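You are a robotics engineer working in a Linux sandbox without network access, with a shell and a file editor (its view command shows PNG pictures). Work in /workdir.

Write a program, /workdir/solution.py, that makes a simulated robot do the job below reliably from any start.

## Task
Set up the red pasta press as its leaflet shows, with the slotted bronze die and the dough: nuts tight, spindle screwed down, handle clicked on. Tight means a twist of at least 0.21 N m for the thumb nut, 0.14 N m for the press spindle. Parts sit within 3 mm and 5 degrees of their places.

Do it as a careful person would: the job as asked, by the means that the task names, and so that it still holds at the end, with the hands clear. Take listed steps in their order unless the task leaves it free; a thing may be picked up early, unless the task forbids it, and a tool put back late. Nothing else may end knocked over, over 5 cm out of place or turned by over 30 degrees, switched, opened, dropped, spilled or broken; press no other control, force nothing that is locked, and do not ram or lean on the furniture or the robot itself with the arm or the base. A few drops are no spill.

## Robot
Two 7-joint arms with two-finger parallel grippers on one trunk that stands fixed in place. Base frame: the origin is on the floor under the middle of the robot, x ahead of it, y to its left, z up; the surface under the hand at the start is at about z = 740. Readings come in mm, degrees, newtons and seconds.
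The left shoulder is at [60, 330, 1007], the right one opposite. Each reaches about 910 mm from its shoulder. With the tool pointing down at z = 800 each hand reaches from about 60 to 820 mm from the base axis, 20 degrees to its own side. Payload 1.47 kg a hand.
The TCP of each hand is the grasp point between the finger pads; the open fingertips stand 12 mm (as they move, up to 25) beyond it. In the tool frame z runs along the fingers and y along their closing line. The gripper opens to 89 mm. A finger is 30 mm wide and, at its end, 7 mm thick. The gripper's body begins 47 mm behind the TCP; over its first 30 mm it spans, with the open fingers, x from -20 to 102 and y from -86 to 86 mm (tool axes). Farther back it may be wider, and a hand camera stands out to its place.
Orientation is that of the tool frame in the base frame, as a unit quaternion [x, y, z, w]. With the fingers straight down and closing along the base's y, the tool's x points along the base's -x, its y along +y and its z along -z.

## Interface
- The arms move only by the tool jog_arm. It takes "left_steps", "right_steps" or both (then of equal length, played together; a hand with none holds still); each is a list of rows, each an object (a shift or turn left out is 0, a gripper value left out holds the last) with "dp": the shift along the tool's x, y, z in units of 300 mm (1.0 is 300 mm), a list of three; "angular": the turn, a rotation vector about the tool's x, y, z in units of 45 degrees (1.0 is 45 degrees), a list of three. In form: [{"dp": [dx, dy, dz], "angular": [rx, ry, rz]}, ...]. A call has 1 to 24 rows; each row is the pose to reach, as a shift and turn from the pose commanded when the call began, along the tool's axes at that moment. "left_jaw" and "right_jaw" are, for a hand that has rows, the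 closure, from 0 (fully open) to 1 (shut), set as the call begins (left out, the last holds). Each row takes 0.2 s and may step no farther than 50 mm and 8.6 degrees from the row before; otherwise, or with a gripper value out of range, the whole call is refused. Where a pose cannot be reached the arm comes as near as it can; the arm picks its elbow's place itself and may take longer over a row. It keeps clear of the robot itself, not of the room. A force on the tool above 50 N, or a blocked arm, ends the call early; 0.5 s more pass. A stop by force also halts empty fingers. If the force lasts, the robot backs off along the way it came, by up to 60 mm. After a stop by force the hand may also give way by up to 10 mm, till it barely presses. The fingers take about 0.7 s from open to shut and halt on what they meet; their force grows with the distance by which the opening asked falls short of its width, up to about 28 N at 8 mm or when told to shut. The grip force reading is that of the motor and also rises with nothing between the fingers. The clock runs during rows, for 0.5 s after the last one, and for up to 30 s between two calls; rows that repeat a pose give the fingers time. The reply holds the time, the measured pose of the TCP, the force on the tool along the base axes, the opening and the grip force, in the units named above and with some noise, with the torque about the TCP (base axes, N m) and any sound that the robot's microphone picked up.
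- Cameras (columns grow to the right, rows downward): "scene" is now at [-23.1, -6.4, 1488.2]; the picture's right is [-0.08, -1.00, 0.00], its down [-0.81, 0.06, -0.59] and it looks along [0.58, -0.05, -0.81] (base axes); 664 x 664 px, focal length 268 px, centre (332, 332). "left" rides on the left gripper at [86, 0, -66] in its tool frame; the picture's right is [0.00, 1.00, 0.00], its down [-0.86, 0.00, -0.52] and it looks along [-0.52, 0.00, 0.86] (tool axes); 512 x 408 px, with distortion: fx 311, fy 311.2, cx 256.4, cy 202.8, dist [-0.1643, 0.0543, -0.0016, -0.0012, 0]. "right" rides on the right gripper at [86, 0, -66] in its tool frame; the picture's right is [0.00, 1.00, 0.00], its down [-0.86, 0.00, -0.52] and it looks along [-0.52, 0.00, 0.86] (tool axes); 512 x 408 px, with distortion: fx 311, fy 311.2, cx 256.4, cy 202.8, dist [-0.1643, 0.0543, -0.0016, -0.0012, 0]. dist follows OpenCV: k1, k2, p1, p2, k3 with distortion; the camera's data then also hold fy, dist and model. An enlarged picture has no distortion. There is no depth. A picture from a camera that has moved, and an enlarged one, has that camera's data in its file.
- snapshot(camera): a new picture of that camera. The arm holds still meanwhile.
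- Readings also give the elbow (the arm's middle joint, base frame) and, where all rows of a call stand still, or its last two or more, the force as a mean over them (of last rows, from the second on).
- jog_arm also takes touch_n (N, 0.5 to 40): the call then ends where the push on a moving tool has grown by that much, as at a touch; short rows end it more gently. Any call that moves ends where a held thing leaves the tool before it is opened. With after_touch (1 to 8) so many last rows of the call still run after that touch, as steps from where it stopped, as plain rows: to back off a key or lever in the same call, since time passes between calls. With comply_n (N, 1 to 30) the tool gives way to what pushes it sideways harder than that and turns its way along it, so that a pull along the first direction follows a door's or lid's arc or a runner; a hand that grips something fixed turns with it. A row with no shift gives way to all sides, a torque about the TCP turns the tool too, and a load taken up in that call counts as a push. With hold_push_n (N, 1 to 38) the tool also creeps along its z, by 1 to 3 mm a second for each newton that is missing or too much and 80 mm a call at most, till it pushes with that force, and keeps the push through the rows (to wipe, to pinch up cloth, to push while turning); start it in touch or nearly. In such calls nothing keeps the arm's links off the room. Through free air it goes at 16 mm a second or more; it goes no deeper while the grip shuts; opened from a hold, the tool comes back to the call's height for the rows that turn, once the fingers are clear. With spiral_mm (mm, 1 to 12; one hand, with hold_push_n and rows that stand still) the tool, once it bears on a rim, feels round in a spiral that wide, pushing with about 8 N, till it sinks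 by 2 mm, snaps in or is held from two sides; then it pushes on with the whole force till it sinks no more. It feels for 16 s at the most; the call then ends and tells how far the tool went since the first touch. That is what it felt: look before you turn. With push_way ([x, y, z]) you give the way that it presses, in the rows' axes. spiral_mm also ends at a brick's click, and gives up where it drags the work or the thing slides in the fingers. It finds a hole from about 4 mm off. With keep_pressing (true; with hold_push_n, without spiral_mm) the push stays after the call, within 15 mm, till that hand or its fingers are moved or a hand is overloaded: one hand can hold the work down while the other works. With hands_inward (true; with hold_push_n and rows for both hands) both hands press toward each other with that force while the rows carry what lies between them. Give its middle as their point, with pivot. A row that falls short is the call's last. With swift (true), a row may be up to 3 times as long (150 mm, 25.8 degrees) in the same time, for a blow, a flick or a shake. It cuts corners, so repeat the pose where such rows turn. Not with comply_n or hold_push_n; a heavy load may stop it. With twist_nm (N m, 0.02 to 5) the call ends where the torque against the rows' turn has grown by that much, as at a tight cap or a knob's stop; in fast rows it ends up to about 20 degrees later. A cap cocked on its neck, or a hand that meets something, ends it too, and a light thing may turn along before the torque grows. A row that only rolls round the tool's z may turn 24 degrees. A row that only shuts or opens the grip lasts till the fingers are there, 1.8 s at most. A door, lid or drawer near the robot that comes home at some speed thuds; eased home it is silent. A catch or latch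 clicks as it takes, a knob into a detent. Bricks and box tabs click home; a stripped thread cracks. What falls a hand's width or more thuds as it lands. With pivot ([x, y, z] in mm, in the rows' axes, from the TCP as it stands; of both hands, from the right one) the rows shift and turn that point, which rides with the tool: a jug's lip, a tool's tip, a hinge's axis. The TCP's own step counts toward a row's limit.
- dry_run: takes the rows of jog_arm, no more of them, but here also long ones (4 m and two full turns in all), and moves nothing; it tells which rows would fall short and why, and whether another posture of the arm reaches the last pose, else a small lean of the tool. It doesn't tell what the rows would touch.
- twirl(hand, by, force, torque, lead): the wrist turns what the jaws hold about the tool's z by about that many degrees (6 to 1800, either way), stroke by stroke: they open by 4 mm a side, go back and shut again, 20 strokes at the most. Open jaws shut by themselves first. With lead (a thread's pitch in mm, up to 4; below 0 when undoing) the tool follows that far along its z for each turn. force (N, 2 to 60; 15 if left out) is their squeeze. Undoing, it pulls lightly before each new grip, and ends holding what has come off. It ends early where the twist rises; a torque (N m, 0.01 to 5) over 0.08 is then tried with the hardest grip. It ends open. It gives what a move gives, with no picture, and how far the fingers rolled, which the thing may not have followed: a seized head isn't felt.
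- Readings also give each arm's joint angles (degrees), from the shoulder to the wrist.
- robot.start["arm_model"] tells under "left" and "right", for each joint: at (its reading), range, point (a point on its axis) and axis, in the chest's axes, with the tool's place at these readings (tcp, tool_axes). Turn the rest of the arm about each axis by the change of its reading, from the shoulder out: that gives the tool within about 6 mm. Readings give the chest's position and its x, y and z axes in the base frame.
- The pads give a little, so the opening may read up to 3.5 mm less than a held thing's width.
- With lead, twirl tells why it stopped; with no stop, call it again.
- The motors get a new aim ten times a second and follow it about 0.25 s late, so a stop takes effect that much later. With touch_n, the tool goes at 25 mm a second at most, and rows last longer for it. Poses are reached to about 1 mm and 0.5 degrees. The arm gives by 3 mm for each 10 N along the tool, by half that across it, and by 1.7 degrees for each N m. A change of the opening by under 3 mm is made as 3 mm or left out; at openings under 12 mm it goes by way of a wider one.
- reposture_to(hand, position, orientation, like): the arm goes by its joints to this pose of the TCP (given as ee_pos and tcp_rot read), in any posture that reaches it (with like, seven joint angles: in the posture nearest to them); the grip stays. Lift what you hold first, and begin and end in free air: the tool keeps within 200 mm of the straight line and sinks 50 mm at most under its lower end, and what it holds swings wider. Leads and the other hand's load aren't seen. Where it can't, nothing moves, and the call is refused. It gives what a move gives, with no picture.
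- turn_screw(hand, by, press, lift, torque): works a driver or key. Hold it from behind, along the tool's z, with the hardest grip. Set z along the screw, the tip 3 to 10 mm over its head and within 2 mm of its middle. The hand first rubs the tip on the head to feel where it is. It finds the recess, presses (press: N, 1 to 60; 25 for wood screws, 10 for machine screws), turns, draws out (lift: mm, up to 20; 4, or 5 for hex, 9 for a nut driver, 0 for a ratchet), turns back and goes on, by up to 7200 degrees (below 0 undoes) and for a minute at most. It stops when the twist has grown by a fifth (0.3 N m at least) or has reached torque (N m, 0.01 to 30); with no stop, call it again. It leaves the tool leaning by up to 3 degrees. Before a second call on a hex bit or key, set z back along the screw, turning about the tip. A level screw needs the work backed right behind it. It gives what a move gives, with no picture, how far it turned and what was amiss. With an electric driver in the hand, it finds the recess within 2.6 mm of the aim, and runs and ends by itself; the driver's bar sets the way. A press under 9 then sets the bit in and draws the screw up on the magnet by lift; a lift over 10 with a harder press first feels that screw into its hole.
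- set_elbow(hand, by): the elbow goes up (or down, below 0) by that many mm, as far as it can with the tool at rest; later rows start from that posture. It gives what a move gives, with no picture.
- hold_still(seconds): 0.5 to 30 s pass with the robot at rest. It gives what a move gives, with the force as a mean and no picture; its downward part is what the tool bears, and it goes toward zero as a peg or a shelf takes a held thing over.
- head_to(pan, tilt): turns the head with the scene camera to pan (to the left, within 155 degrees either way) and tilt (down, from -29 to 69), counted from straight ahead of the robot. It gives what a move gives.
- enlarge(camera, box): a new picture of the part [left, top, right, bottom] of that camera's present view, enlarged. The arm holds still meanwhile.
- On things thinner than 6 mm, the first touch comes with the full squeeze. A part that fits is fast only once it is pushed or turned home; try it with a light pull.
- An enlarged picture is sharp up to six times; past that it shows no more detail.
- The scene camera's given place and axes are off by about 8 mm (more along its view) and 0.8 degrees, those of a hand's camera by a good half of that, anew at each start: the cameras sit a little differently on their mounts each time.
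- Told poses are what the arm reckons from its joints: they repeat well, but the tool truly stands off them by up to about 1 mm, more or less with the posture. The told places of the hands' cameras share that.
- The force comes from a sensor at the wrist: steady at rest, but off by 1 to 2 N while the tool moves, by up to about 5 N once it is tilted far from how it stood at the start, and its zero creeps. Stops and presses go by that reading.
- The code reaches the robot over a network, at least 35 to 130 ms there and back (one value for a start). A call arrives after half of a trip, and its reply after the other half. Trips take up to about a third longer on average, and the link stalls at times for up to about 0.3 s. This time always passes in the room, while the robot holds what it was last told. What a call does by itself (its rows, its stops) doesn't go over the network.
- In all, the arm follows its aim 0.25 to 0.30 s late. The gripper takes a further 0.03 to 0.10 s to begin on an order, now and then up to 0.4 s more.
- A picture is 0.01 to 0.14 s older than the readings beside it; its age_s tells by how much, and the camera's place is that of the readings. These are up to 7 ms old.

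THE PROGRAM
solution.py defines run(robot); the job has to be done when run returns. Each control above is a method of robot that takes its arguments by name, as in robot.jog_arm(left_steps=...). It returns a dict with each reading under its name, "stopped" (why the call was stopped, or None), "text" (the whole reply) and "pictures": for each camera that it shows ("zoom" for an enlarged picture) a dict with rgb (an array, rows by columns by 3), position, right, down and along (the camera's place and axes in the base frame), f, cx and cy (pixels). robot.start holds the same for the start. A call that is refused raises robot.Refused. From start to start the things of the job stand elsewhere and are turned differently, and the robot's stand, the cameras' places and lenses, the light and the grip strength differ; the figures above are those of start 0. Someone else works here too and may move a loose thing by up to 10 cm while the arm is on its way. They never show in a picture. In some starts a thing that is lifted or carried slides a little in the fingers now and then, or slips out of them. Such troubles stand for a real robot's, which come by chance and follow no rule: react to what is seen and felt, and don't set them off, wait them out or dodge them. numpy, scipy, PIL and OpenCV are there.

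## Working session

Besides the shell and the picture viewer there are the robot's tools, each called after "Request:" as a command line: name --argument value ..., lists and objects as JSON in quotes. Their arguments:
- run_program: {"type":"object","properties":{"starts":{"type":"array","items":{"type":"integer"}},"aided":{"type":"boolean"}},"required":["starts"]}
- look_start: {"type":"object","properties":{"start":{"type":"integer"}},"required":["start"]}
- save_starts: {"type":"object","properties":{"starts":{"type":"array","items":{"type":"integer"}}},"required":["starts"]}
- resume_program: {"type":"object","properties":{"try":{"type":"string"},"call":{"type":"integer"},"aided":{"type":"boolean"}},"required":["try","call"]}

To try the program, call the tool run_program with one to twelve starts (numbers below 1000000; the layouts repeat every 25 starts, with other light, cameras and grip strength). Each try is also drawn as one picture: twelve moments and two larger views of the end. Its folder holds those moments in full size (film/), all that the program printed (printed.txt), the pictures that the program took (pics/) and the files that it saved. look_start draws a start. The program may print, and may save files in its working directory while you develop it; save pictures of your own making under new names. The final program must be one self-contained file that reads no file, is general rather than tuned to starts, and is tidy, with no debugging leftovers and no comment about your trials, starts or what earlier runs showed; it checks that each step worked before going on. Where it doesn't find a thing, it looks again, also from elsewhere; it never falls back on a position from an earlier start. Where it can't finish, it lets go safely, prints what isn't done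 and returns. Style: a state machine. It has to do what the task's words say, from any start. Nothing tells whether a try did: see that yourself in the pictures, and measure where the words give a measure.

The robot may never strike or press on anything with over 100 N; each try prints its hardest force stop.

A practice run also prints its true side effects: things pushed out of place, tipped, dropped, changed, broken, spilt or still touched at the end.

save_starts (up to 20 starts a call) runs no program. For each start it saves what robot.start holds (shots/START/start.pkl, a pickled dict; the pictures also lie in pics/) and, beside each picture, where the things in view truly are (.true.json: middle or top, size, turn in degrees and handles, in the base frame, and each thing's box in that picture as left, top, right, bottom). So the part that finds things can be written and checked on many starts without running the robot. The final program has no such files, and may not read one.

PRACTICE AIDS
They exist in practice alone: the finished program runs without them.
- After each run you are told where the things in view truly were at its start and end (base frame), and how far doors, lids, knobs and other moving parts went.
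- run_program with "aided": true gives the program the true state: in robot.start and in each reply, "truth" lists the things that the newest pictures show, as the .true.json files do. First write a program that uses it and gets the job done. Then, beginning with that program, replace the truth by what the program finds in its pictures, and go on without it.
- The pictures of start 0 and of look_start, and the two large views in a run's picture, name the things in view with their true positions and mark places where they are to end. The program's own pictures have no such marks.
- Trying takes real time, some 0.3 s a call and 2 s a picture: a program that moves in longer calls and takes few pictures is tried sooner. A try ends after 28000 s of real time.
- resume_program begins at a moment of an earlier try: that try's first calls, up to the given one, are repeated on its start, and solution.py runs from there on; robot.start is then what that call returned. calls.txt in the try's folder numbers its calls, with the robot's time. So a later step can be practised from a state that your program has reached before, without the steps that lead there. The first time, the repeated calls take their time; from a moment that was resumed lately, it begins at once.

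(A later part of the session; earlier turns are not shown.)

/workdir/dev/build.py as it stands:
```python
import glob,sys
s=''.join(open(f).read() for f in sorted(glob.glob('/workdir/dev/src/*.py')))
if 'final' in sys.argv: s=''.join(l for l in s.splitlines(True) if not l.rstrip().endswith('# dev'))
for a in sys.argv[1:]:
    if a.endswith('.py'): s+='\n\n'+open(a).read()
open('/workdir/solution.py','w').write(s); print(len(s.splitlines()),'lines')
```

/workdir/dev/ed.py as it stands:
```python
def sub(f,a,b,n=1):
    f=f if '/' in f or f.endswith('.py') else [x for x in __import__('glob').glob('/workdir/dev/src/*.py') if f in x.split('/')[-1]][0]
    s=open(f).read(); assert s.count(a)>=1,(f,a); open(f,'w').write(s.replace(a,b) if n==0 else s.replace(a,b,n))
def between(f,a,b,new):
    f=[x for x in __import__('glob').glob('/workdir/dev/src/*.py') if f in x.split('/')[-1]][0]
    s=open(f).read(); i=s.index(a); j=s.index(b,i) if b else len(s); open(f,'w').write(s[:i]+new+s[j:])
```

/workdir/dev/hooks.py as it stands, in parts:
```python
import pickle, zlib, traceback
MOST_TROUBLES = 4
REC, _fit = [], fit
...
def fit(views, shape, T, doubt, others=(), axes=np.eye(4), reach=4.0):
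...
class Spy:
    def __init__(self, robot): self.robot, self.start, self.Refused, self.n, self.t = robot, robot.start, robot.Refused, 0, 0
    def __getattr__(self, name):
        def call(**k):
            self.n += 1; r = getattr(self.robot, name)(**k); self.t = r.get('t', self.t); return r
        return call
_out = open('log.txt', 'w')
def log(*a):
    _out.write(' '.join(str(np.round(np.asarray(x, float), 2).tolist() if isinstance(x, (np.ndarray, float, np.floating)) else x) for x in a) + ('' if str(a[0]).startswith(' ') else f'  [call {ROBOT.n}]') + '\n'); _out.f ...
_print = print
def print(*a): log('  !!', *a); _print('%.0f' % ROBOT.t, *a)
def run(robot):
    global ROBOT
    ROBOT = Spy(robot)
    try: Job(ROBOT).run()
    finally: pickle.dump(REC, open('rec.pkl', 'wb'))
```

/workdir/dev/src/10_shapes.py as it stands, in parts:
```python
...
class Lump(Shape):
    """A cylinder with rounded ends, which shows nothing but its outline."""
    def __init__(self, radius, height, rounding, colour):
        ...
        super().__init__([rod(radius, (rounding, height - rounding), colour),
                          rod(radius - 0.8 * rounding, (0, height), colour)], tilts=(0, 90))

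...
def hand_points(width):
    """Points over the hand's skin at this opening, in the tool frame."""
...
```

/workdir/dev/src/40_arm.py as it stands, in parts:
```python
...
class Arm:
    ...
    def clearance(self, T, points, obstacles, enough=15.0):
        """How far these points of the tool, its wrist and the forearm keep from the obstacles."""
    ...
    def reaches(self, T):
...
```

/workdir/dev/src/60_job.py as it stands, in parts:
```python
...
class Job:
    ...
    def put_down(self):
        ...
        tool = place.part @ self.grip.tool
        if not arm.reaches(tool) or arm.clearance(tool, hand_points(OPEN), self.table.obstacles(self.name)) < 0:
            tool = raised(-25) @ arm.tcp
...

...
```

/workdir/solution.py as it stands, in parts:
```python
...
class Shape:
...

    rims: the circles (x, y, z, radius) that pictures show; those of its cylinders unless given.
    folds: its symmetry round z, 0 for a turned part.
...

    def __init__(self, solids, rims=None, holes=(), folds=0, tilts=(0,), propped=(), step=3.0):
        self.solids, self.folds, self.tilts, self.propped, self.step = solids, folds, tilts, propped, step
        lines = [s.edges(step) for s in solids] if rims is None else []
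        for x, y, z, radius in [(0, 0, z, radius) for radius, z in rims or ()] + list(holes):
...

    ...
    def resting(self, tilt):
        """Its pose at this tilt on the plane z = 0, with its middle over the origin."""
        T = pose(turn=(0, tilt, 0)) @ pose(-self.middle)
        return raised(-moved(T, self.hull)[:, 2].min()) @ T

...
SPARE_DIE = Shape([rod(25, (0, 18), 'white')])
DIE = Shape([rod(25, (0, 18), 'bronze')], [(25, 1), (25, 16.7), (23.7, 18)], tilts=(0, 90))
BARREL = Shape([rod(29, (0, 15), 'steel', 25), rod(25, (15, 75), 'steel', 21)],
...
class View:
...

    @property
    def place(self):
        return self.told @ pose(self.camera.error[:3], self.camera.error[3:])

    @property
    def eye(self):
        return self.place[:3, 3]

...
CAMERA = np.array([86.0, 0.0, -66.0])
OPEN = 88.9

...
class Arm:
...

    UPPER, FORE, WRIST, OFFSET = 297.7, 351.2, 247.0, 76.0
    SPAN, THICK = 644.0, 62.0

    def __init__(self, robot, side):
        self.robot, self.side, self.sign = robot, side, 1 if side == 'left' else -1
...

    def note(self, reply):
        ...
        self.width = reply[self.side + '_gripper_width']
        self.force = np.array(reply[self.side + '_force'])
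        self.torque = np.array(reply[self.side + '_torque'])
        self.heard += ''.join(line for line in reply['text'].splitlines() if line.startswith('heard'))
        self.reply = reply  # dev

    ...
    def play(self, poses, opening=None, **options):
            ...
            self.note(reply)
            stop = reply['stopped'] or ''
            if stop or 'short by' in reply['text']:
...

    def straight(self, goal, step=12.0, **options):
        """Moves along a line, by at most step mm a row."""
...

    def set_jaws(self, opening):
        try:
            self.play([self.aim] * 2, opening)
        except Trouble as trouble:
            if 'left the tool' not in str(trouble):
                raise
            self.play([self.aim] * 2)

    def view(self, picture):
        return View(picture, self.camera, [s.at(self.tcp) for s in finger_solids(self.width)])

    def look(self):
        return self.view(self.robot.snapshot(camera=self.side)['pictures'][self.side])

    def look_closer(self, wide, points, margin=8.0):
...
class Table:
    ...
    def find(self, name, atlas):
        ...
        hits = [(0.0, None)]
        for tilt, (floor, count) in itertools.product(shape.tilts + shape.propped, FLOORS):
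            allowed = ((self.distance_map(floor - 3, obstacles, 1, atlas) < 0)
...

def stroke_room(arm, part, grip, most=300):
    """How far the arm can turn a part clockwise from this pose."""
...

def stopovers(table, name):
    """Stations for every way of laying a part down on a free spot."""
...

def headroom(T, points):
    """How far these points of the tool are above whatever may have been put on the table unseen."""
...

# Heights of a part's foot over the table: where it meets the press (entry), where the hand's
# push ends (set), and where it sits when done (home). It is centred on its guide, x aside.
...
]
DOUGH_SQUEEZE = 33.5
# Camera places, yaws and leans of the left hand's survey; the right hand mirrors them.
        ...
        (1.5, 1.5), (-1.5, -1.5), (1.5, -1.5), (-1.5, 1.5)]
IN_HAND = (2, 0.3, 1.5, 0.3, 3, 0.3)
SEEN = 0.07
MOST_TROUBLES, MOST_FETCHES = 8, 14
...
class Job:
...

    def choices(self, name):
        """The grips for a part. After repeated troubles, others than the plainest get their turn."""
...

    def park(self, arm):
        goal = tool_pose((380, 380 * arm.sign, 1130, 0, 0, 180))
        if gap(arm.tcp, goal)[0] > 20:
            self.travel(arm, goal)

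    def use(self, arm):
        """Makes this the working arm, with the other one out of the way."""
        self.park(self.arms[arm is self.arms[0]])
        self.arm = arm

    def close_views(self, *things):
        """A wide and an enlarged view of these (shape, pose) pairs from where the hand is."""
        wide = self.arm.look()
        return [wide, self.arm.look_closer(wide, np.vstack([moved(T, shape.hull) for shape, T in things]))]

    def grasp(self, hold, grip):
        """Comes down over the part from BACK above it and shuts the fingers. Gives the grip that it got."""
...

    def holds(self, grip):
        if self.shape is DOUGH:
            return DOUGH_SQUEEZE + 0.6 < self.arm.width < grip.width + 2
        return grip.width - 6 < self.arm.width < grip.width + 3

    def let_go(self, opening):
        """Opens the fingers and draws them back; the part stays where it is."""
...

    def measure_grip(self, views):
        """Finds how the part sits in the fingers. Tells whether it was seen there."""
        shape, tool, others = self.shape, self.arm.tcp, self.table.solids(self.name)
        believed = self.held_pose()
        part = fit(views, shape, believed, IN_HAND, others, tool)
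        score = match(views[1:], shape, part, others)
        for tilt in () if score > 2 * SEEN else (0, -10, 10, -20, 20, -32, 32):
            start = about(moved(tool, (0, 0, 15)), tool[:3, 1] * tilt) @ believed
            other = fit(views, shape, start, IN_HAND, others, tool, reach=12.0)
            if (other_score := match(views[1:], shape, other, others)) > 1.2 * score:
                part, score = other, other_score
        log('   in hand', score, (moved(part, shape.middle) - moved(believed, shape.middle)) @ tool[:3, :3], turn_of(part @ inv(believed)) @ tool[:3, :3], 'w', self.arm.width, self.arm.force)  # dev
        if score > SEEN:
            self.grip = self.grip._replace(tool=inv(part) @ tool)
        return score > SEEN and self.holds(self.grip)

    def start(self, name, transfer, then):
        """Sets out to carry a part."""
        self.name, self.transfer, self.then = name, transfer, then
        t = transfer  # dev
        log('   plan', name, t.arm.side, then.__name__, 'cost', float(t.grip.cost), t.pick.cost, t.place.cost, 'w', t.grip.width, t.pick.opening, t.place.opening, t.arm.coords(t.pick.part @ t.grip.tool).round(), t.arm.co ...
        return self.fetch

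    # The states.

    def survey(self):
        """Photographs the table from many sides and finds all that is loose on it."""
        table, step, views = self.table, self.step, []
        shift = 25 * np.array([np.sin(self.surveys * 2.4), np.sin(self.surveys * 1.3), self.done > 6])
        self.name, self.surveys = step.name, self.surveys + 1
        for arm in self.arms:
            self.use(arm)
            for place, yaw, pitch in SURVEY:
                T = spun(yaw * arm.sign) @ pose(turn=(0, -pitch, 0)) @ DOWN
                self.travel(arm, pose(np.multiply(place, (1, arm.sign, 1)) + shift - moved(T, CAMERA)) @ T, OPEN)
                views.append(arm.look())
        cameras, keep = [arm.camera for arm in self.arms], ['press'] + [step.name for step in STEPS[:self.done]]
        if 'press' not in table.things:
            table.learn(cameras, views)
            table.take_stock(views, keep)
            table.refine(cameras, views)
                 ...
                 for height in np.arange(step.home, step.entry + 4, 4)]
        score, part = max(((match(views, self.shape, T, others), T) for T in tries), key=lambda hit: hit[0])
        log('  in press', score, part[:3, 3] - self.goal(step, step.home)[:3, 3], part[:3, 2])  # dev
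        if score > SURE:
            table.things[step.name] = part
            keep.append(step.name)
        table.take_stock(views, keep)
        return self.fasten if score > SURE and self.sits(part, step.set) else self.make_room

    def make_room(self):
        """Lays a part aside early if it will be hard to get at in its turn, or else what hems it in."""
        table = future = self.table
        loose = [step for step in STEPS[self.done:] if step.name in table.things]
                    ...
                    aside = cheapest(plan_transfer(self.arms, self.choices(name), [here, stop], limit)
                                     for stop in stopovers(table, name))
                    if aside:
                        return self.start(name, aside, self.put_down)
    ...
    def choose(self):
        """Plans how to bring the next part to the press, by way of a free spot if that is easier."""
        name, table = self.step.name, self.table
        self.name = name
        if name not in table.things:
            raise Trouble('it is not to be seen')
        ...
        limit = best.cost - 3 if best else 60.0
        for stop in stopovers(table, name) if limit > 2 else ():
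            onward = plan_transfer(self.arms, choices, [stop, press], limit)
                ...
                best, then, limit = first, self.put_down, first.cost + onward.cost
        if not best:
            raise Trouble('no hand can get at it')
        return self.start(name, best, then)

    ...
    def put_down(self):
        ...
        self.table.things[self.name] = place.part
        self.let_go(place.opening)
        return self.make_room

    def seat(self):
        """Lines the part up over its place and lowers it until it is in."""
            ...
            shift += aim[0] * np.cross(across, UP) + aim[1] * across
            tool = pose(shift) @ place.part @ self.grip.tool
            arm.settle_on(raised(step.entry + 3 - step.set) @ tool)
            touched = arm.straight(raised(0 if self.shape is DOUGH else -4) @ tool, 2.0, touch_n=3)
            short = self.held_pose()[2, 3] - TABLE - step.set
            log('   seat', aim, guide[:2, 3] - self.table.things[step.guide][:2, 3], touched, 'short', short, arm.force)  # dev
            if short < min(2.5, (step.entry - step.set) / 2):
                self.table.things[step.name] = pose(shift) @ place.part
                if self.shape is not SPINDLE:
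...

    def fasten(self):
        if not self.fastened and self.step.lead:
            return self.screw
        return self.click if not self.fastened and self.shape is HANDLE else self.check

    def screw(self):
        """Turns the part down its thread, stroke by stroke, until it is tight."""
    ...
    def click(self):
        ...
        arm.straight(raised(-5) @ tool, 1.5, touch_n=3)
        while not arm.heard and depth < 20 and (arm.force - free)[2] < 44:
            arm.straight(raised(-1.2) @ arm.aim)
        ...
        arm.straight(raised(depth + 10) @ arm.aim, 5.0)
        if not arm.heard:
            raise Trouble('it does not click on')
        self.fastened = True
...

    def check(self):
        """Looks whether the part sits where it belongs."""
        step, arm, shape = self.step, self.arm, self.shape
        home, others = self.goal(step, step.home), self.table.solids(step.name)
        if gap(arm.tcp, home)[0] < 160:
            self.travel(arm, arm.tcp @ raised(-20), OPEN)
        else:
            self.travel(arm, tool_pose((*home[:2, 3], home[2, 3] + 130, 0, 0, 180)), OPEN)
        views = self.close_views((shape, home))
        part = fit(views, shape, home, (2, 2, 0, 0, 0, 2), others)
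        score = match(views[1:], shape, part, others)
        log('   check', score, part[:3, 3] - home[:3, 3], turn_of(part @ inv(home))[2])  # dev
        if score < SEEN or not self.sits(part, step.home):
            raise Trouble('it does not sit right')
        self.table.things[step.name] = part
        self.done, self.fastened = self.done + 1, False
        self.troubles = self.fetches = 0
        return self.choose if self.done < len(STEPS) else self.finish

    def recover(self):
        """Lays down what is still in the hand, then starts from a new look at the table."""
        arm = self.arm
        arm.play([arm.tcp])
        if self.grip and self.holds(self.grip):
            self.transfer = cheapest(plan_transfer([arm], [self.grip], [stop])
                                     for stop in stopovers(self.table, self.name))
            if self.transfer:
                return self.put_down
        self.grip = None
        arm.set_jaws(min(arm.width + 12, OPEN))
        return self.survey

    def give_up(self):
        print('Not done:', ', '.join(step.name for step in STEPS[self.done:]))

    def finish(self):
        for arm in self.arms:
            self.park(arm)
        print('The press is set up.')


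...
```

View /tmp/m.png

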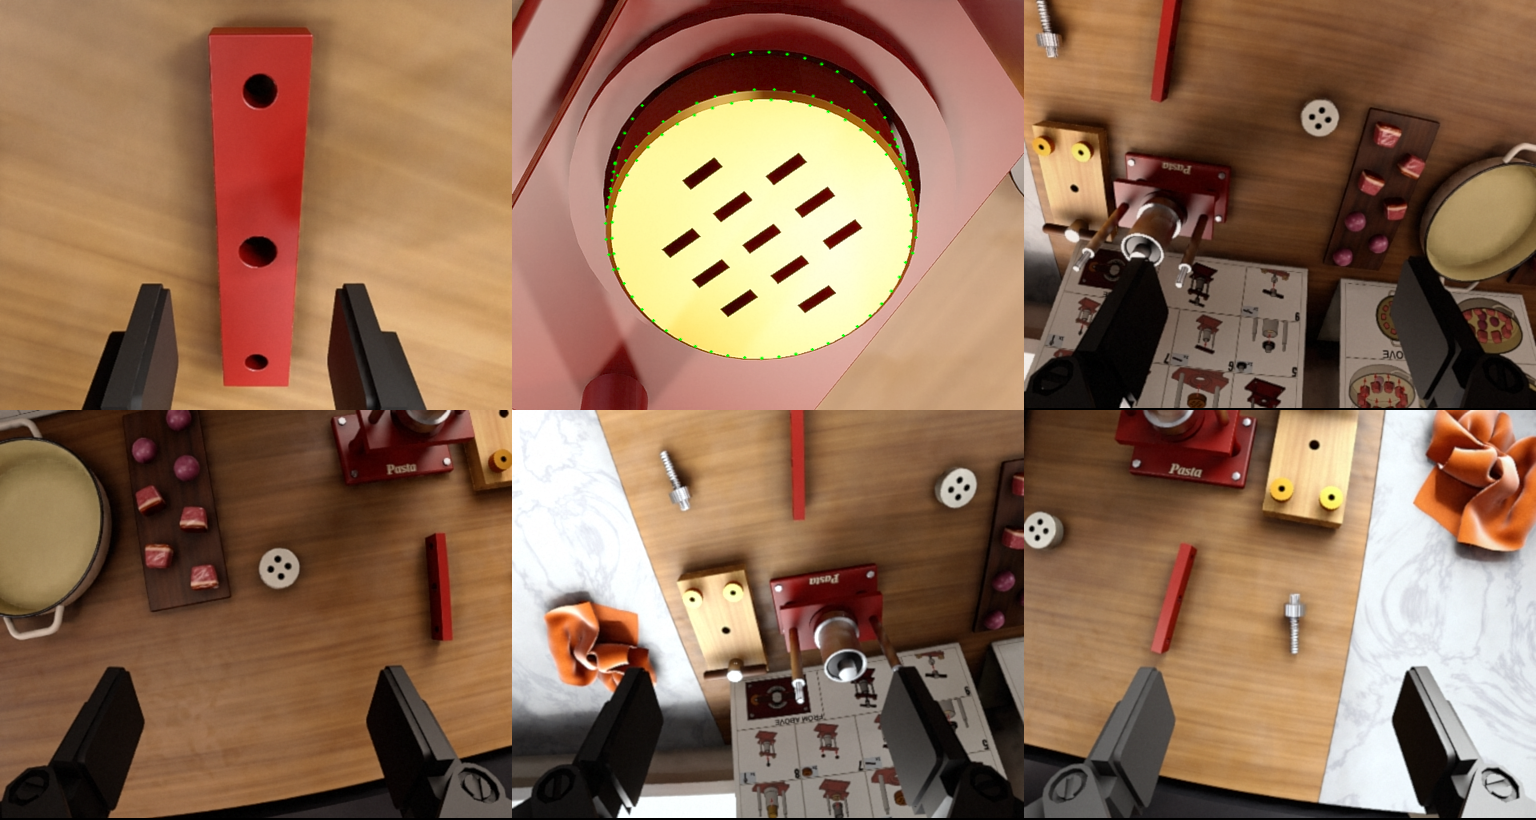

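```bash
cd /workdir/dev; python3 - <<'E'
from ed import *
# ---- shapes: rests as rotation vectors
between('shapes','    rims: the circles','        lines = [s.edges','''    rims: the circles (radius, z) that pictures show; all edges of its solids unless given.
    folds: its symmetry round z, 0 for a turned part.
    rests: the tilts in which it can rest, the usual one first.
    propped: further tilts, which it takes with one end on something low.
    teeters: tilts from which it falls back into its usual rest.
    Tilts are about x if it has folds, else about y.
    """

    def __init__(self, solids, rims=None, holes=(), folds=0, rests=(0,), propped=(), teeters=(), step=3.0):
        self.solids, self.folds, self.step = solids, folds, step
        self.rests, self.propped, self.teeters = rests, propped, teeters
''')
sub('shapes','T = pose(turn=(0, tilt, 0)) @ pose(-self.middle)','T = pose(turn=(tilt, 0, 0) if self.folds else (0, tilt, 0)) @ pose(-self.middle)')
sub('shapes',', colour)], tilts=(0, 90))',', colour)], rests=(0, 90), teeters=(20,))')
between('shapes',"DIE = Shape([rod(25, (0, 18), 'bronze')]",'OPEN = 88.9','''DIE = Shape([rod(25, (0, 18), 'bronze')], [(25, 1), (25, 16.7), (23.9, 18)], rests=(0, 90), teeters=(25,))
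BARREL = Shape([rod(28.8, (0, 16), 'steel', 25), rod(24.4, (16, 75), 'steel', 20.7)],
               [(28.8, 0), (28.8, 16), (24.4, 75), (20.7, 73.5)], rests=(0, 94.3, 180), teeters=(20,))
DOUGH = Lump(19.2, 50.0, 4.0, 'yellow')
PISTON = Shape([rod(20.4, (0, 10), 'black'), rod(9.9, (10, 28), 'steel')],
               [(20.4, 0.5), (20.4, 10), (9.2, 27.7)], rests=(0, 120, 180), teeters=(25, 40), step=2.0)
BRIDGE = Shape([box((-70, 70), (-14, 14), (0, 14), 'red')],
               holes=[(-POST, 0, 14, 4.7), (POST, 0, 14, 4.7), (0, 0, 14, 6.5)], folds=2, rests=(0, 90), teeters=(50,))
NUT = Shape([rod(13.8, (0, 15), 'bronze', 4.15)], [(13.6, 4), (13.6, 15), (4.15, 15)],
            rests=(0, 90), teeters=(25,), step=2.0)
SPINDLE = Shape([rod(6, (0, 48), 'steel'), rod(14, (48, 62), 'steel'), rod(6, (62, 76), 'steel')],
                [(5.5, 0.5), (14, 48), (14, 62), (5, 76)], rests=(80.5,), propped=(94,), step=2.0)
HANDLE = Shape([rod(12.7, (0, 29.6), 'steel'), rod(8.8, (-49.5, 49.5), 'brown').at(pose((0, 0, 20), (0, 90, 0)))],
               folds=2, rests=(0, 90, 180), teeters=(22,), step=2.5)


''')
sub('table','shape.tilts + shape.propped','shape.rests + shape.propped')
between('plan','def stopovers','def headroom','''def stopovers(table, name, tilts):
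    """Stations for laying a part down on a free spot, at these tilts and in every direction."""
    shape, spot = SHAPES[name], pose(table.free_spot(name))
    return [Station(table, name, shape.alike(spot @ spun(yaw) @ shape.resting(tilt))) for tilt in tilts
            for yaw in range(0, 360 if tilt % 180 else 180 if shape.folds else 1, 30)]


''')
sub('plan','''def stroke_room''','''def tilt_of(T):
    return 180 - lean_of(T)


def stroke_room''')
# ---- arm
sub('arm','''        self.force = np.array(reply[self.side + '_force'])
        self.torque = np.array(reply[self.side + '_torque'])
''','''        self.grips_something = reply[self.side + '_finger_force'] > 1 and self.width > 5
        self.force = np.array(reply[self.side + '_force'])
        self.joints = reply[self.side + '_joint angles']
        self.torque = np.array(reply[self.side + '_torque'])  # dev
''')
sub('arm',"    SPAN, THICK = 644.0, 62.0\n","    SPAN, THICK = 644.0, 62.0\n    AT_EASE = [0, -28, 0, 117, 0, 92, 0]\n")
between('arm',"            stop = reply['stopped'] or ''","    def straight",'''            stop, self.aim = reply['stopped'] or '', self.tcp
            if 'asked' in stop:
                return True
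            if 'left the tool' in stop and self.grips_something:
                log('   false alarm', self.width)  # dev
                poses = part[1 + np.argmin([sum(gap(self.tcp, T)) for T in part]):] + poses
            elif stop or 'short by' in reply['text']:
                log('   text:', [l for l in reply['text'].splitlines() if not l.startswith(('left_', 'right_', 'chest', 'head '))], self.joints)  # dev
                raise Trouble(stop or 'the arm fell short')
            elif poses:
                self.aim = part[-1]
        return False

''')
between('arm','    def set_jaws','    def view','''    def set_jaws(self, opening):
        self.play([self.aim] * 2, opening)

    def is_twisted(self):
        """Whether the elbow has wandered far to one side."""
        return abs(self.joints[2]) > 35

    def untwist(self):
        turn = Rotation.from_matrix(self.tcp[:3, :3]).as_quat()
        self.note(self.robot.reposture_to(hand=self.side, position=self.tcp[:3, 3].tolist(),
                                          orientation=turn.tolist(), like=self.AT_EASE))
        self.aim = self.tcp

''')
# ---- job
between('job','# Heights of a part','DOUGH_SQUEEZE','''# A part is centred on its guide, x aside. Heights of its foot over the table: where it meets
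# the press (entry), below which it is safely in (inside), where the hand leaves it (set), and
# where it sits in the end (home). Lead and twist are those of its thread.
Step = collections.namedtuple('Step', 'name guide x entry inside set home spots lead twist', defaults=(0, 0))
NUT_SPOTS = [(raised(8), 28, (5.5, 3.5, 1.5, -0.5), 0)]
# The later grips of these three only serve to get the part out of a tight place or the right way up.
BRIDGE_SPOTS = (
    [(pose((x, 0, 7)), 28, (5, 3, 1, -1), (x / 22) ** 2) for x in (0, -20, 20, -40, 40, -58, 58)]
    + [(pose((x, 0, 7), (90, 0, 0)), 14, (-4,), 3 + abs(x) / 20) for x in (0, -30, 30)])
SPINDLE_SPOTS = (
    [(raised(55), 28, (10, 7, 5, 3), 0), (raised(28), 12, (5, 3), 3)]
    + [(pose((x, 0, z), (side, 0, 0)), width, depths, 3 + abs(x) / 8) for x in (0, -8, 8) for side in (90, -90)
       for z, width, depths in ((38, 76, (4, 1, -1.5)), (55, 14, (-7,)))]
    + [(pose((0, 0, 55), (skew, 0, 0)), 32, (7, 3), 4 + abs(skew) / 10) for skew in (15, -15, 28, -28)])
HANDLE_SPOTS = (
    [(raised(12), 26, (8, 5, 2), 0)]
    + [(pose((x, 0, 20), (roll, 0, 0)), 18, (4, 2), 4) for x in (-32, 32) for roll in (0, 55, 68, 110, 135)])
STEPS = [
    Step('die', 'press', 0, 79, 76.5, 74, 74, [(raised(12), 50, (5, 3, 1), 0)]),
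    Step('barrel', 'die', 0, 92, 85, 82, 82, [(raised(50), 49, (14, 6), 0)]),
    Step('dough', 'barrel', 0, 157, 147, 128, 92, [(raised(40), 39, (8, 4, 0), 0)]),
    Step('piston', 'barrel', 0, 157, 144, 142, 142, [(raised(22), 20, (4, 2, 0, -2), 0), (raised(5), 41, (3, 1), 3)]),
    Step('bridge', 'press', 0, 201, 178, 175, 175, BRIDGE_SPOTS),
    Step('first nut', 'press', POST, 201, 198.5, 196, 189, NUT_SPOTS, 1.25, 0.3),
    Step('second nut', 'press', -POST, 201, 198.5, 196, 189, NUT_SPOTS, 1.25, 0.3),
    Step('spindle', 'bridge', 0, 189, 188, 186, 170, SPINDLE_SPOTS, 4.0, 0.2),
    Step('handle', 'spindle', 0, 246, 241, 237, 235, HANDLE_SPOTS),
]
''')
sub('job','IN_HAND = (2, 0.3, 1.5, 0.3, 3, 0.3)\nSEEN = 0.07','AS_GRIPPED = (2, 1.5, 0, 0.3, 1, 0.3)\nSLID = (2, 1.5, 2, 0.3, 3, 0.3)\nSEEN = 0.08')
between('job','    def __init__(self, robot):','    @property','''    def __init__(self, robot):
        self.faults = (Trouble, robot.Refused)
        self.arms = [Arm(robot, 'left'), Arm(robot, 'right')]
        self.table = Table()
        self.done, self.fastened = 0, False
        self.name, self.arm = STEPS[0].name, self.arms[0]
        self.grip = self.transfer = self.then = None
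        self.troubles = self.fetches = self.surveys = 0

    def run(self):
        state = self.survey
        while state:
            log(max(a.reply['t'] for a in self.arms), state.__name__, self.name)  # dev
            try:
                state = state()
            except self.faults as trouble:
                print(f'{self.name}: {trouble}')
                self.troubles += 1
                state = self.recover if self.troubles < MOST_TROUBLES else self.give_up

''')
between('job','    def park(self','    def close_views','''    def park(self, arm):
        goal = tool_pose((380, 380 * arm.sign, 1130, 0, 0, 180))
        if gap(arm.tcp, goal)[0] > 20:
            self.travel(arm, goal)
        if arm.is_twisted():
            log('   untwist', arm.side, arm.joints)  # dev
            arm.untwist()

    def use(self, arm):
        """Makes this the working arm, with the other one out of the way."""
        self.park(self.arms[arm is self.arms[0]])
        self.arm = arm
        if arm.is_twisted():
            self.park(arm)

''')
between('job','    def holds(self','    def let_go','''    def holds(self, grip):
        return self.arm.grips_something and grip.width - 7 < self.arm.width < grip.width + 3

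''')
between('job','    def measure_grip','    def start(','''    def measure_grip(self, views):
        """Finds how the part sits in the fingers, where it may have slid. Tells whether it is there."""
        shape, tool, others = self.shape, self.arm.tcp, self.table.solids(self.name)
        believed = self.held_pose()

        def tried(T, doubt, reach):
            T = fit(views, shape, T, doubt, others, tool, reach)
            return edge_score(views[1:], shape, T, others), T

        if shape is DOUGH:  # Squeezed, it no longer has its shape.
            return self.holds(self.grip)
        score, part = tried(believed, AS_GRIPPED, 2.5)
        first = score  # dev
        for tilt, slide in itertools.product((0, -10, 10, -22, 22), (0, 6, 12)):
            start = raised(-slide) @ about(moved(tool, (0, 0, 15)), tool[:3, 1] * tilt) @ believed
            other_score, other = tried(start, SLID, 4.0)
            if other_score > 1.1 * score + abs(tilt) / 1000:
                score, part = other_score, other
        log('   in hand', first, score, (moved(part, shape.middle) - moved(believed, shape.middle)) @ tool[:3, :3], turn_of(part @ inv(believed)) @ tool[:3, :3], 'w', self.arm.width, self.arm.force)  # dev
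        if score > SEEN:
            self.grip = self.grip._replace(tool=inv(part) @ tool)
        return score > SEEN and self.holds(self.grip)

    def lower(self, tool):
        """Lowers the part to this tool pose, against some friction once it has entered. Tells whether it is in."""
        step, arm = self.step, self.arm

        def foot():
            return self.held_pose()[2, 3] - TABLE

        arm.settle_on(raised(step.entry + 3 - step.set) @ tool)
        free = arm.force
        arm.straight(raised(0 if self.shape in (DOUGH, PISTON) else -3) @ tool, 2.0, touch_n=3)
        log('   touch', foot() - step.set, arm.force - free)  # dev
        for _ in range(0 if self.shape is DOUGH or foot() > step.entry - 1.2 else 16):
            if foot() < step.set + 0.8 or (arm.force - free)[2] > 14:
                break
            arm.straight(raised(-min(foot() - step.set + 0.5, 2.5)) @ arm.aim)
            log('   press', foot() - step.set, arm.force - free)  # dev
        return foot() < step.inside and (not step.lead or self.is_guided())

    def is_guided(self):
        """Feels whether something holds the part from both sides."""
        arm, rest, forces = self.arm, self.arm.tcp, []
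        for side in (-2, 2):
            arm.straight(rest @ pose((0, side, 0)))
            forces.append(arm.force @ rest[:3, 1])
        arm.settle_on(rest)
        log('   guided', *forces)  # dev
        return forces[0] - forces[1] > 3

    def accept(self, part):
        """Takes the present step as done, with its part at this pose, and gives the next state."""
        self.table.things[self.step.name] = part
        self.done, self.fastened = self.done + 1, False
        self.troubles = self.fetches = 0
        return self.choose if self.done < len(STEPS) else self.finish

    def way_down(self):
        """The easiest way to lay the held part on the table, or None."""
        return cheapest(plan_transfer([self.arm], [self.grip], [stop])
                        for stop in stopovers(self.table, self.name, self.shape.rests + self.shape.teeters))

''')
between('job',"        score, part = max(((match(views",'    def make_room','''        score, part = max(((match(views, self.shape, T, others), T) for T in tries), key=lambda hit: hit[0])
        log('  in press', score, part[:3, 3] - self.goal(step, step.home)[:3, 3], part[:3, 2])  # dev
        if score > LIKELY:
            table.things[step.name] = part
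            keep.append(step.name)
        table.take_stock(views, keep)
        if score <= LIKELY or not self.sits(part, step.set if self.is_loose else step.home):
            return self.make_room
        return self.fasten if self.is_loose else self.accept(part)

''')
sub('job','''    def choices(self''','''    @property
    def is_loose(self):
        """Whether the part still has to be screwed tight or clicked on."""
        return not self.fastened and (self.step.lead or self.shape is HANDLE)

    def choices(self''')
sub('job',"for stop in stopovers(table, name))\n                    if aside","for stop in stopovers(table, name, SHAPES[name].rests))\n                    if aside")
sub('job',"for stop in stopovers(table, name) if limit > 2 else ():","for stop in stopovers(table, name, self.shape.rests) if limit > 2 else ():")
sub('job','''        if not best:
            raise Trouble('no hand can get at it')
''','''        for tilt in sorted(self.shape.rests + self.shape.teeters):
            if not best and tilt < tilt_of(table.things[name]) - 30:
                best, then = cheapest(plan_transfer(self.arms, choices, [here, stop])
                                      for stop in stopovers(table, name, [tilt])), self.put_down
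        if not best:
            raise Trouble('no hand can get at it')
''')
sub('job','by way of a free spot if that is easier."""','by way of a free spot if that is easier.\n\n        A part that has fallen over may first have to be turned up in stages.\n        """')
sub('job',"score = match(views[1:], shape, part, others)\n        log('   look'","score = edge_score(views[1:], shape, part, others)\n        log('   look'")
sub('job','''        self.let_go(place.opening)
        return self.make_room
''','''        self.let_go(place.opening)
        rests = np.isclose(tilt_of(place.part), self.shape.rests, atol=1).any()
        return self.make_room if rests else self.survey
''')
between('job',"            tool = pose(shift) @ place.part @ self.grip.tool\n            arm.settle_on","                self.table.things[step.name] = pose(shift)",'''            tool = pose(shift) @ place.part @ self.grip.tool
            log('   seat', aim, guide[:2, 3] - self.table.things[step.guide][:2, 3])  # dev
            if self.lower(tool):
''')
between('job','    def fasten','    def screw','''    def fasten(self):
        if self.is_loose:
            return self.screw if self.step.lead else self.click
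        return self.check

''')
sub('job',"while not arm.heard and depth < 20","while 'snap' not in arm.heard and depth < 20")
sub('job',"        if not arm.heard:\n","        if 'snap' not in arm.heard:\n")
between('job','    def check(self)','def run(robot)','''    def check(self):
        """Looks whether the part sits where it belongs."""
        step, arm, shape = self.step, self.arm, self.shape
        home, others = self.goal(step, step.home), self.table.solids(step.name)
        self.travel(arm, arm.tcp @ raised(-20), OPEN)
        views = self.close_views((shape, home))
        part = fit(views, shape, home, (2, 2, 0, 0, 0, 2), others)
        score = edge_score(views[1:], shape, part, others)
        log('   check', score, part[:3, 3] - home[:3, 3], turn_of(part @ inv(home))[2])  # dev
        if score < SEEN or not self.sits(part, step.home):
            raise Trouble('it does not seem to sit right')
        return self.accept(part)

    def recover(self):
        """Lays down what is still in the hand, then starts from a new look at the table."""
        arm = self.arm
        arm.play([arm.tcp])
        if self.grip and self.holds(self.grip):
            self.transfer = self.way_down()
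            if self.transfer:
                return self.put_down
            arm.straight(raised(TABLE - arm.tcp[2, 3]) @ arm.tcp, 5.0, touch_n=3)
        self.grip = None
        arm.set_jaws(min(arm.width + 12, OPEN))
        return self.survey

    def give_up(self):
        """Lays down what is in the hand, takes the hands away and tells what is left to do."""
        try:
            if self.recover() == self.put_down:
                self.put_down()
            for arm in self.arms:
                self.park(arm)
        except self.faults as trouble:
            print(f'The hands stay where they are: {trouble}')
        print('Not done:', ', '.join(step.name for step in STEPS[self.done:]))

    def finish(self):
        for arm in self.arms:
            self.park(arm)
        print('The press is set up.')


''')
E
sed -i "s/^MOST_TROUBLES = 4/MOST_TROUBLES = 5/" hooks.py; python3 build.py hooks.py; python3 -m pyflakes ../solution.py 2>&1 | head; cat t14.py | head -40
```

```text
1716 lines
python3.13: No module named pyflakes
from dv import *
from t12 import Fake
def load(s):
    J=Job(Fake); th,fx,cl=pickle.load(open(f'/workdir/dev/stock{s}.pkl','rb')); T=J.table
    T.things=th; T.fixed=[Solid(p,h) for p,h in fx]; T.clutter=cl; T.atlas=Atlas([]); return J
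if __name__=='__main__':
  import io,contextlib
  for s in map(int,sys.argv[1:]):
    J=load(s); print('== start',s); state=J.make_room; t0=time.time(); n=0
    while J.done<9 and n<30:
        n+=1; f=io.StringIO()
        try:
            with contextlib.redirect_stdout(f): state=state()
        except Trouble as e: print('  TROUBLE',J.name,e); break
        if state==J.fetch:
            if J.transfer.cost>4 or J.then==J.put_down: print(f.getvalue(),end='')
            J.table.things[J.name]=J.transfer.place.part; state=J.make_room
            if J.then==J.seat: J.table.things[J.name]=J.goal(J.step,J.step.home); J.done+=1; state=J.choose
    worst=99
    for arm in J.arms:
        for place, yaw, pitch in SURVEY:
            T = spun(yaw * arm.sign) @ pose(turn=(0, -pitch, 0)) @ DOWN
            X=arm.within_reach(pose(np.multiply(place, (1, arm.sign, 1)) + UP*25 - moved(T, CAMERA)) @ T)
            worst=min(worst,arm.clearance(X,hand_points(OPEN),J.table.obstacles(),99))
    print('   %.0fs survey clearance %.0f'%(time.time()-t0,worst),flush=True)
```

```bash
cd /workdir/dev; python3 - <<'E'
from ed import *
between('job','        if score <= LIKELY or not','    def make_room','''        if score <= LIKELY or not self.sits(part, step.set):
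            return self.make_room
        self.fastened = self.fastened and self.sits(part, step.home)
        return self.fasten if self.is_loose else self.accept(part)

''')
sub('job','''        if not arm.reaches(tool) or arm.clearance(tool, hand_points(OPEN), self.table.obstacles(self.name)) < 0:''','''        room = arm.clearance(tool, hand_points(round(place.opening)), self.table.obstacles(self.name))
        if room < 0 or not arm.reaches(tool):''')
E
python3 build.py hooks.py; grep -n "class Fake" -A6 t12.py; export OMP_NUM_THREADS=1; (timeout 500 python3 t14.py 0 1 2 3 4 5 6 > /tmp/a.txt 2>&1 &  timeout 500 python3 t14.py 7 8 9 10 11 12 >/tmp/b.txt 2>&1; wait); cat /tmp/a.txt /tmp/b.txt | cut -c1-170 | sed 's/\.0\([], ]\)/\1/g; s/, /,/g'
```

```text
1718 lines
2:class Fake:
3-    start=pickle.load(open('/workdir/shots/1/start.pkl','rb'))
4-def stock(s):
5-    S=data.survey(s); J=Job(Fake); C=[a.camera for a in J.arms]; vs=[mk(p,c) for k,c in zip(S,C) for p in S[k]]
6-    J.table.learn(C,vs); J.table.take_stock(vs,['press']); J.table.refine(C,vs)
7-    J.table.atlas.views=[]; J.table.atlas.levels={}
8-    pickle.dump((J.table.things,[(x.place,x.half) for x in J.table.fixed],J.table.clutter),open(f'/workdir/dev/stock{s}.pkl','wb'))
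Traceback (most recent call last):
  File "/workdir/dev/t14.py",line 9,in <module>
    J=load(s); print('== start',s); state=J.make_room; t0=time.time(); n=0
  File "/workdir/dev/t14.py",line 4,in load
    J=Job(Fake); th,fx,cl=pickle.load(open(f'/workdir/dev/stock{s}.pkl','rb')); T=J.table
  File "/workdir/dev/src/60_job.py",line 54,in __init__
    self.faults = (Trouble,robot.Refused)
                            ^^^^^^^^^^^^^
AttributeError: type object 'Fake' has no attribute 'Refused'
Traceback (most recent call last):
  File "/workdir/dev/t14.py",line 9,in <module>
    J=load(s); print('== start',s); state=J.make_room; t0=time.time(); n=0
  File "/workdir/dev/t14.py",line 4,in load
    J=Job(Fake); th,fx,cl=pickle.load(open(f'/workdir/dev/stock{s}.pkl','rb')); T=J.table
  File "/workdir/dev/src/60_job.py",line 54,in __init__
    self.faults = (Trouble,robot.Refused)
                            ^^^^^^^^^^^^^
AttributeError: type object 'Fake' has no attribute 'Refused'
```

```bash
cd /workdir/dev; sed -i 's/^class Fake:/class Fake:\n    Refused=KeyError/' t12.py; export OMP_NUM_THREADS=1; (timeout 550 python3 t14.py 0 1 2 3 4 5 6 > /tmp/a.txt 2>&1 &  timeout 550 python3 t14.py 7 8 9 10 11 12 >/tmp/b.txt 2>&1; wait); cat /tmp/a.txt /tmp/b.txt | cut -c1-170 | sed 's/\.0\([], ]\)/\1/g; s/, /,/g'
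```

```text
== start 0
   plan spindle left put_down cost 0 0.37 0.37 w 28 44 44 [480,-186,770,-4,-1,109] [458,-14,770,-4,-2,120]
   plan spindle left seat cost 1.25 2.41 3 w 28 44 44 [464,-24,771,31,18,120] [625,40,995,0,-45,180]
   11s survey clearance 49
== start 1
   plan spindle left put_down cost 4 0.63 0.75 w 14 30 30 [712,55,791,6,-3,205] [352,136,791,-6,9,150]
   plan spindle right put_down cost 0 0.3 0.36 w 28 44 44 [342,136,770,-4,2,240] [434,-8,770,-4,2,240]
   plan spindle left seat cost 1.25 2.52 3 w 28 44 44 [428,-18,771,31,-18,60] [625,41,995,-0,-45,180]
   44s survey clearance 49
== start 2
   plan spindle right put_down cost 0 0.3 0.35 w 28 44 44 [473,43,770,-3,3,221] [418,-2,770,-4,2,240]
   plan spindle left seat cost 1.25 2.52 3 w 28 44 44 [412,-12,771,31,-18,60] [626,91,995,-0,-45,180]
   plan handle right put_down cost 0 0.22 0.04 w 26 42 42 [690,-87,795,-0,0,269] [426,12,769,-0,0,210]
   7s survey clearance 48
== start 3
   plan bridge left seat cost 4.31 3.58 1.27 w 28 44 44 [732,159,770,-15,3,77] [640,137,945,-15,-0,90]
   plan spindle left seat cost 1.25 2.61 3 w 28 44 44 [527,-175,771,22,-28,39] [626,91,995,0,-45,180]
   plan handle right put_down cost 0 0.78 0.58 w 26 42 42 [726,-71,795,8,0,270] [448,-1,769,4,-7,210]
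   8s survey clearance 49
== start 4
   plan die left seat cost 0.5 0.9 4.3 w 50 66 66 [676,182,771,6,-5,50] [691,-7,845,-8,-0,270]
   plan bridge right seat cost 1 1.14 1.92 w 28 44 44 [495,-66,770,1,-15,184] [691,-16,945,15,0,270]
   plan spindle left put_down cost 0 0.44 0.34 w 28 44 44 [511,-169,770,-4,-0,93] [464,-8,770,-2,-4,150]
   plan spindle left seat cost 1.25 2.39 3 w 28 44 44 [474,-14,771,18,31,150] [678,-14,995,16,-42,200]
   plan handle right seat cost 1.5 1.96 2.17 w 26 42 42 [734,-207,799,24,-5,258] [691,-19,1010,25,0,270]
   12s survey clearance 52
== start 5
   plan spindle left put_down cost 4 4.86 0.72 w 14 30 30 [719,-10,793,-18,0,122] [447,-10,794,-6,9,150]
   plan spindle left seat cost 1.25 2.52 3 w 28 44 44 [436,-24,771,31,-18,60] [627,-61,995,8,-44,190]
   37s survey clearance 49
== start 6
   plan die left seat cost 0.5 1.01 4.11 w 50 66 66 [719,46,771,1,-8,10] [640,37,845,8,0,90]
   plan spindle left put_down cost 0 0.43 0.36 w 28 44 44 [366,33,770,0,4,178] [442,14,770,4,2,120]
   plan spindle right seat cost 1.25 2.52 3 w 28 44 44 [436,24,771,-31,-18,300] [635,26,995,42,-15,250]
   9s survey clearance 49
== start 7
   plan spindle right seat cost 1.25 2.37 3 w 28 44 44 [457,-227,771,-7,35,191] [631,-70,995,34,-29,230]
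   5s survey clearance 49
== start 8
   plan spindle left put_down cost 3 0.74 0.65 w 14 30 30 [723,73,786,-10,0,191] [445,-11,786,-7,6,150]
   plan spindle left seat cost 1.25 2.52 3 w 28 44 44 [436,-24,771,31,-18,60] [625,41,995,0,-45,180]
   34s survey clearance 49
== start 9
   plan spindle right put_down cost 3 0.79 0.36 w 12 28 28 [558,-202,770,3,4,144] [456,10,770,-4,2,240]
   plan spindle left seat cost 1.25 2.52 3 w 28 44 44 [436,-24,771,31,-18,60] [627,41,995,-0,-45,180]
   10s survey clearance 49
== start 10
   plan spindle right put_down cost 0.75 0.81 0.37 w 28 44 44 [555,41,772,-3,-10,229] [458,13,773,4,-2,240]
   plan spindle right seat cost 1.25 2.41 3 w 28 44 44 [464,24,771,-31,18,240] [635,26,995,42,-15,250]
   9s survey clearance 49
== start 11
   plan spindle right put_down cost 0 0.32 0.36 w 28 44 44 [377,11,770,-4,3,233] [440,-14,770,-4,2,240]
   plan spindle left seat cost 1.25 2.52 3 w 28 44 44 [434,-24,771,31,-18,60] [627,40,995,0,-45,180]
   5s survey clearance 49
== start 12
   plan spindle right seat cost 1.25 2.68 3 w 28 44 44 [531,160,771,1,-35,361] [636,27,995,42,-15,250]
   8s survey clearance 49
```

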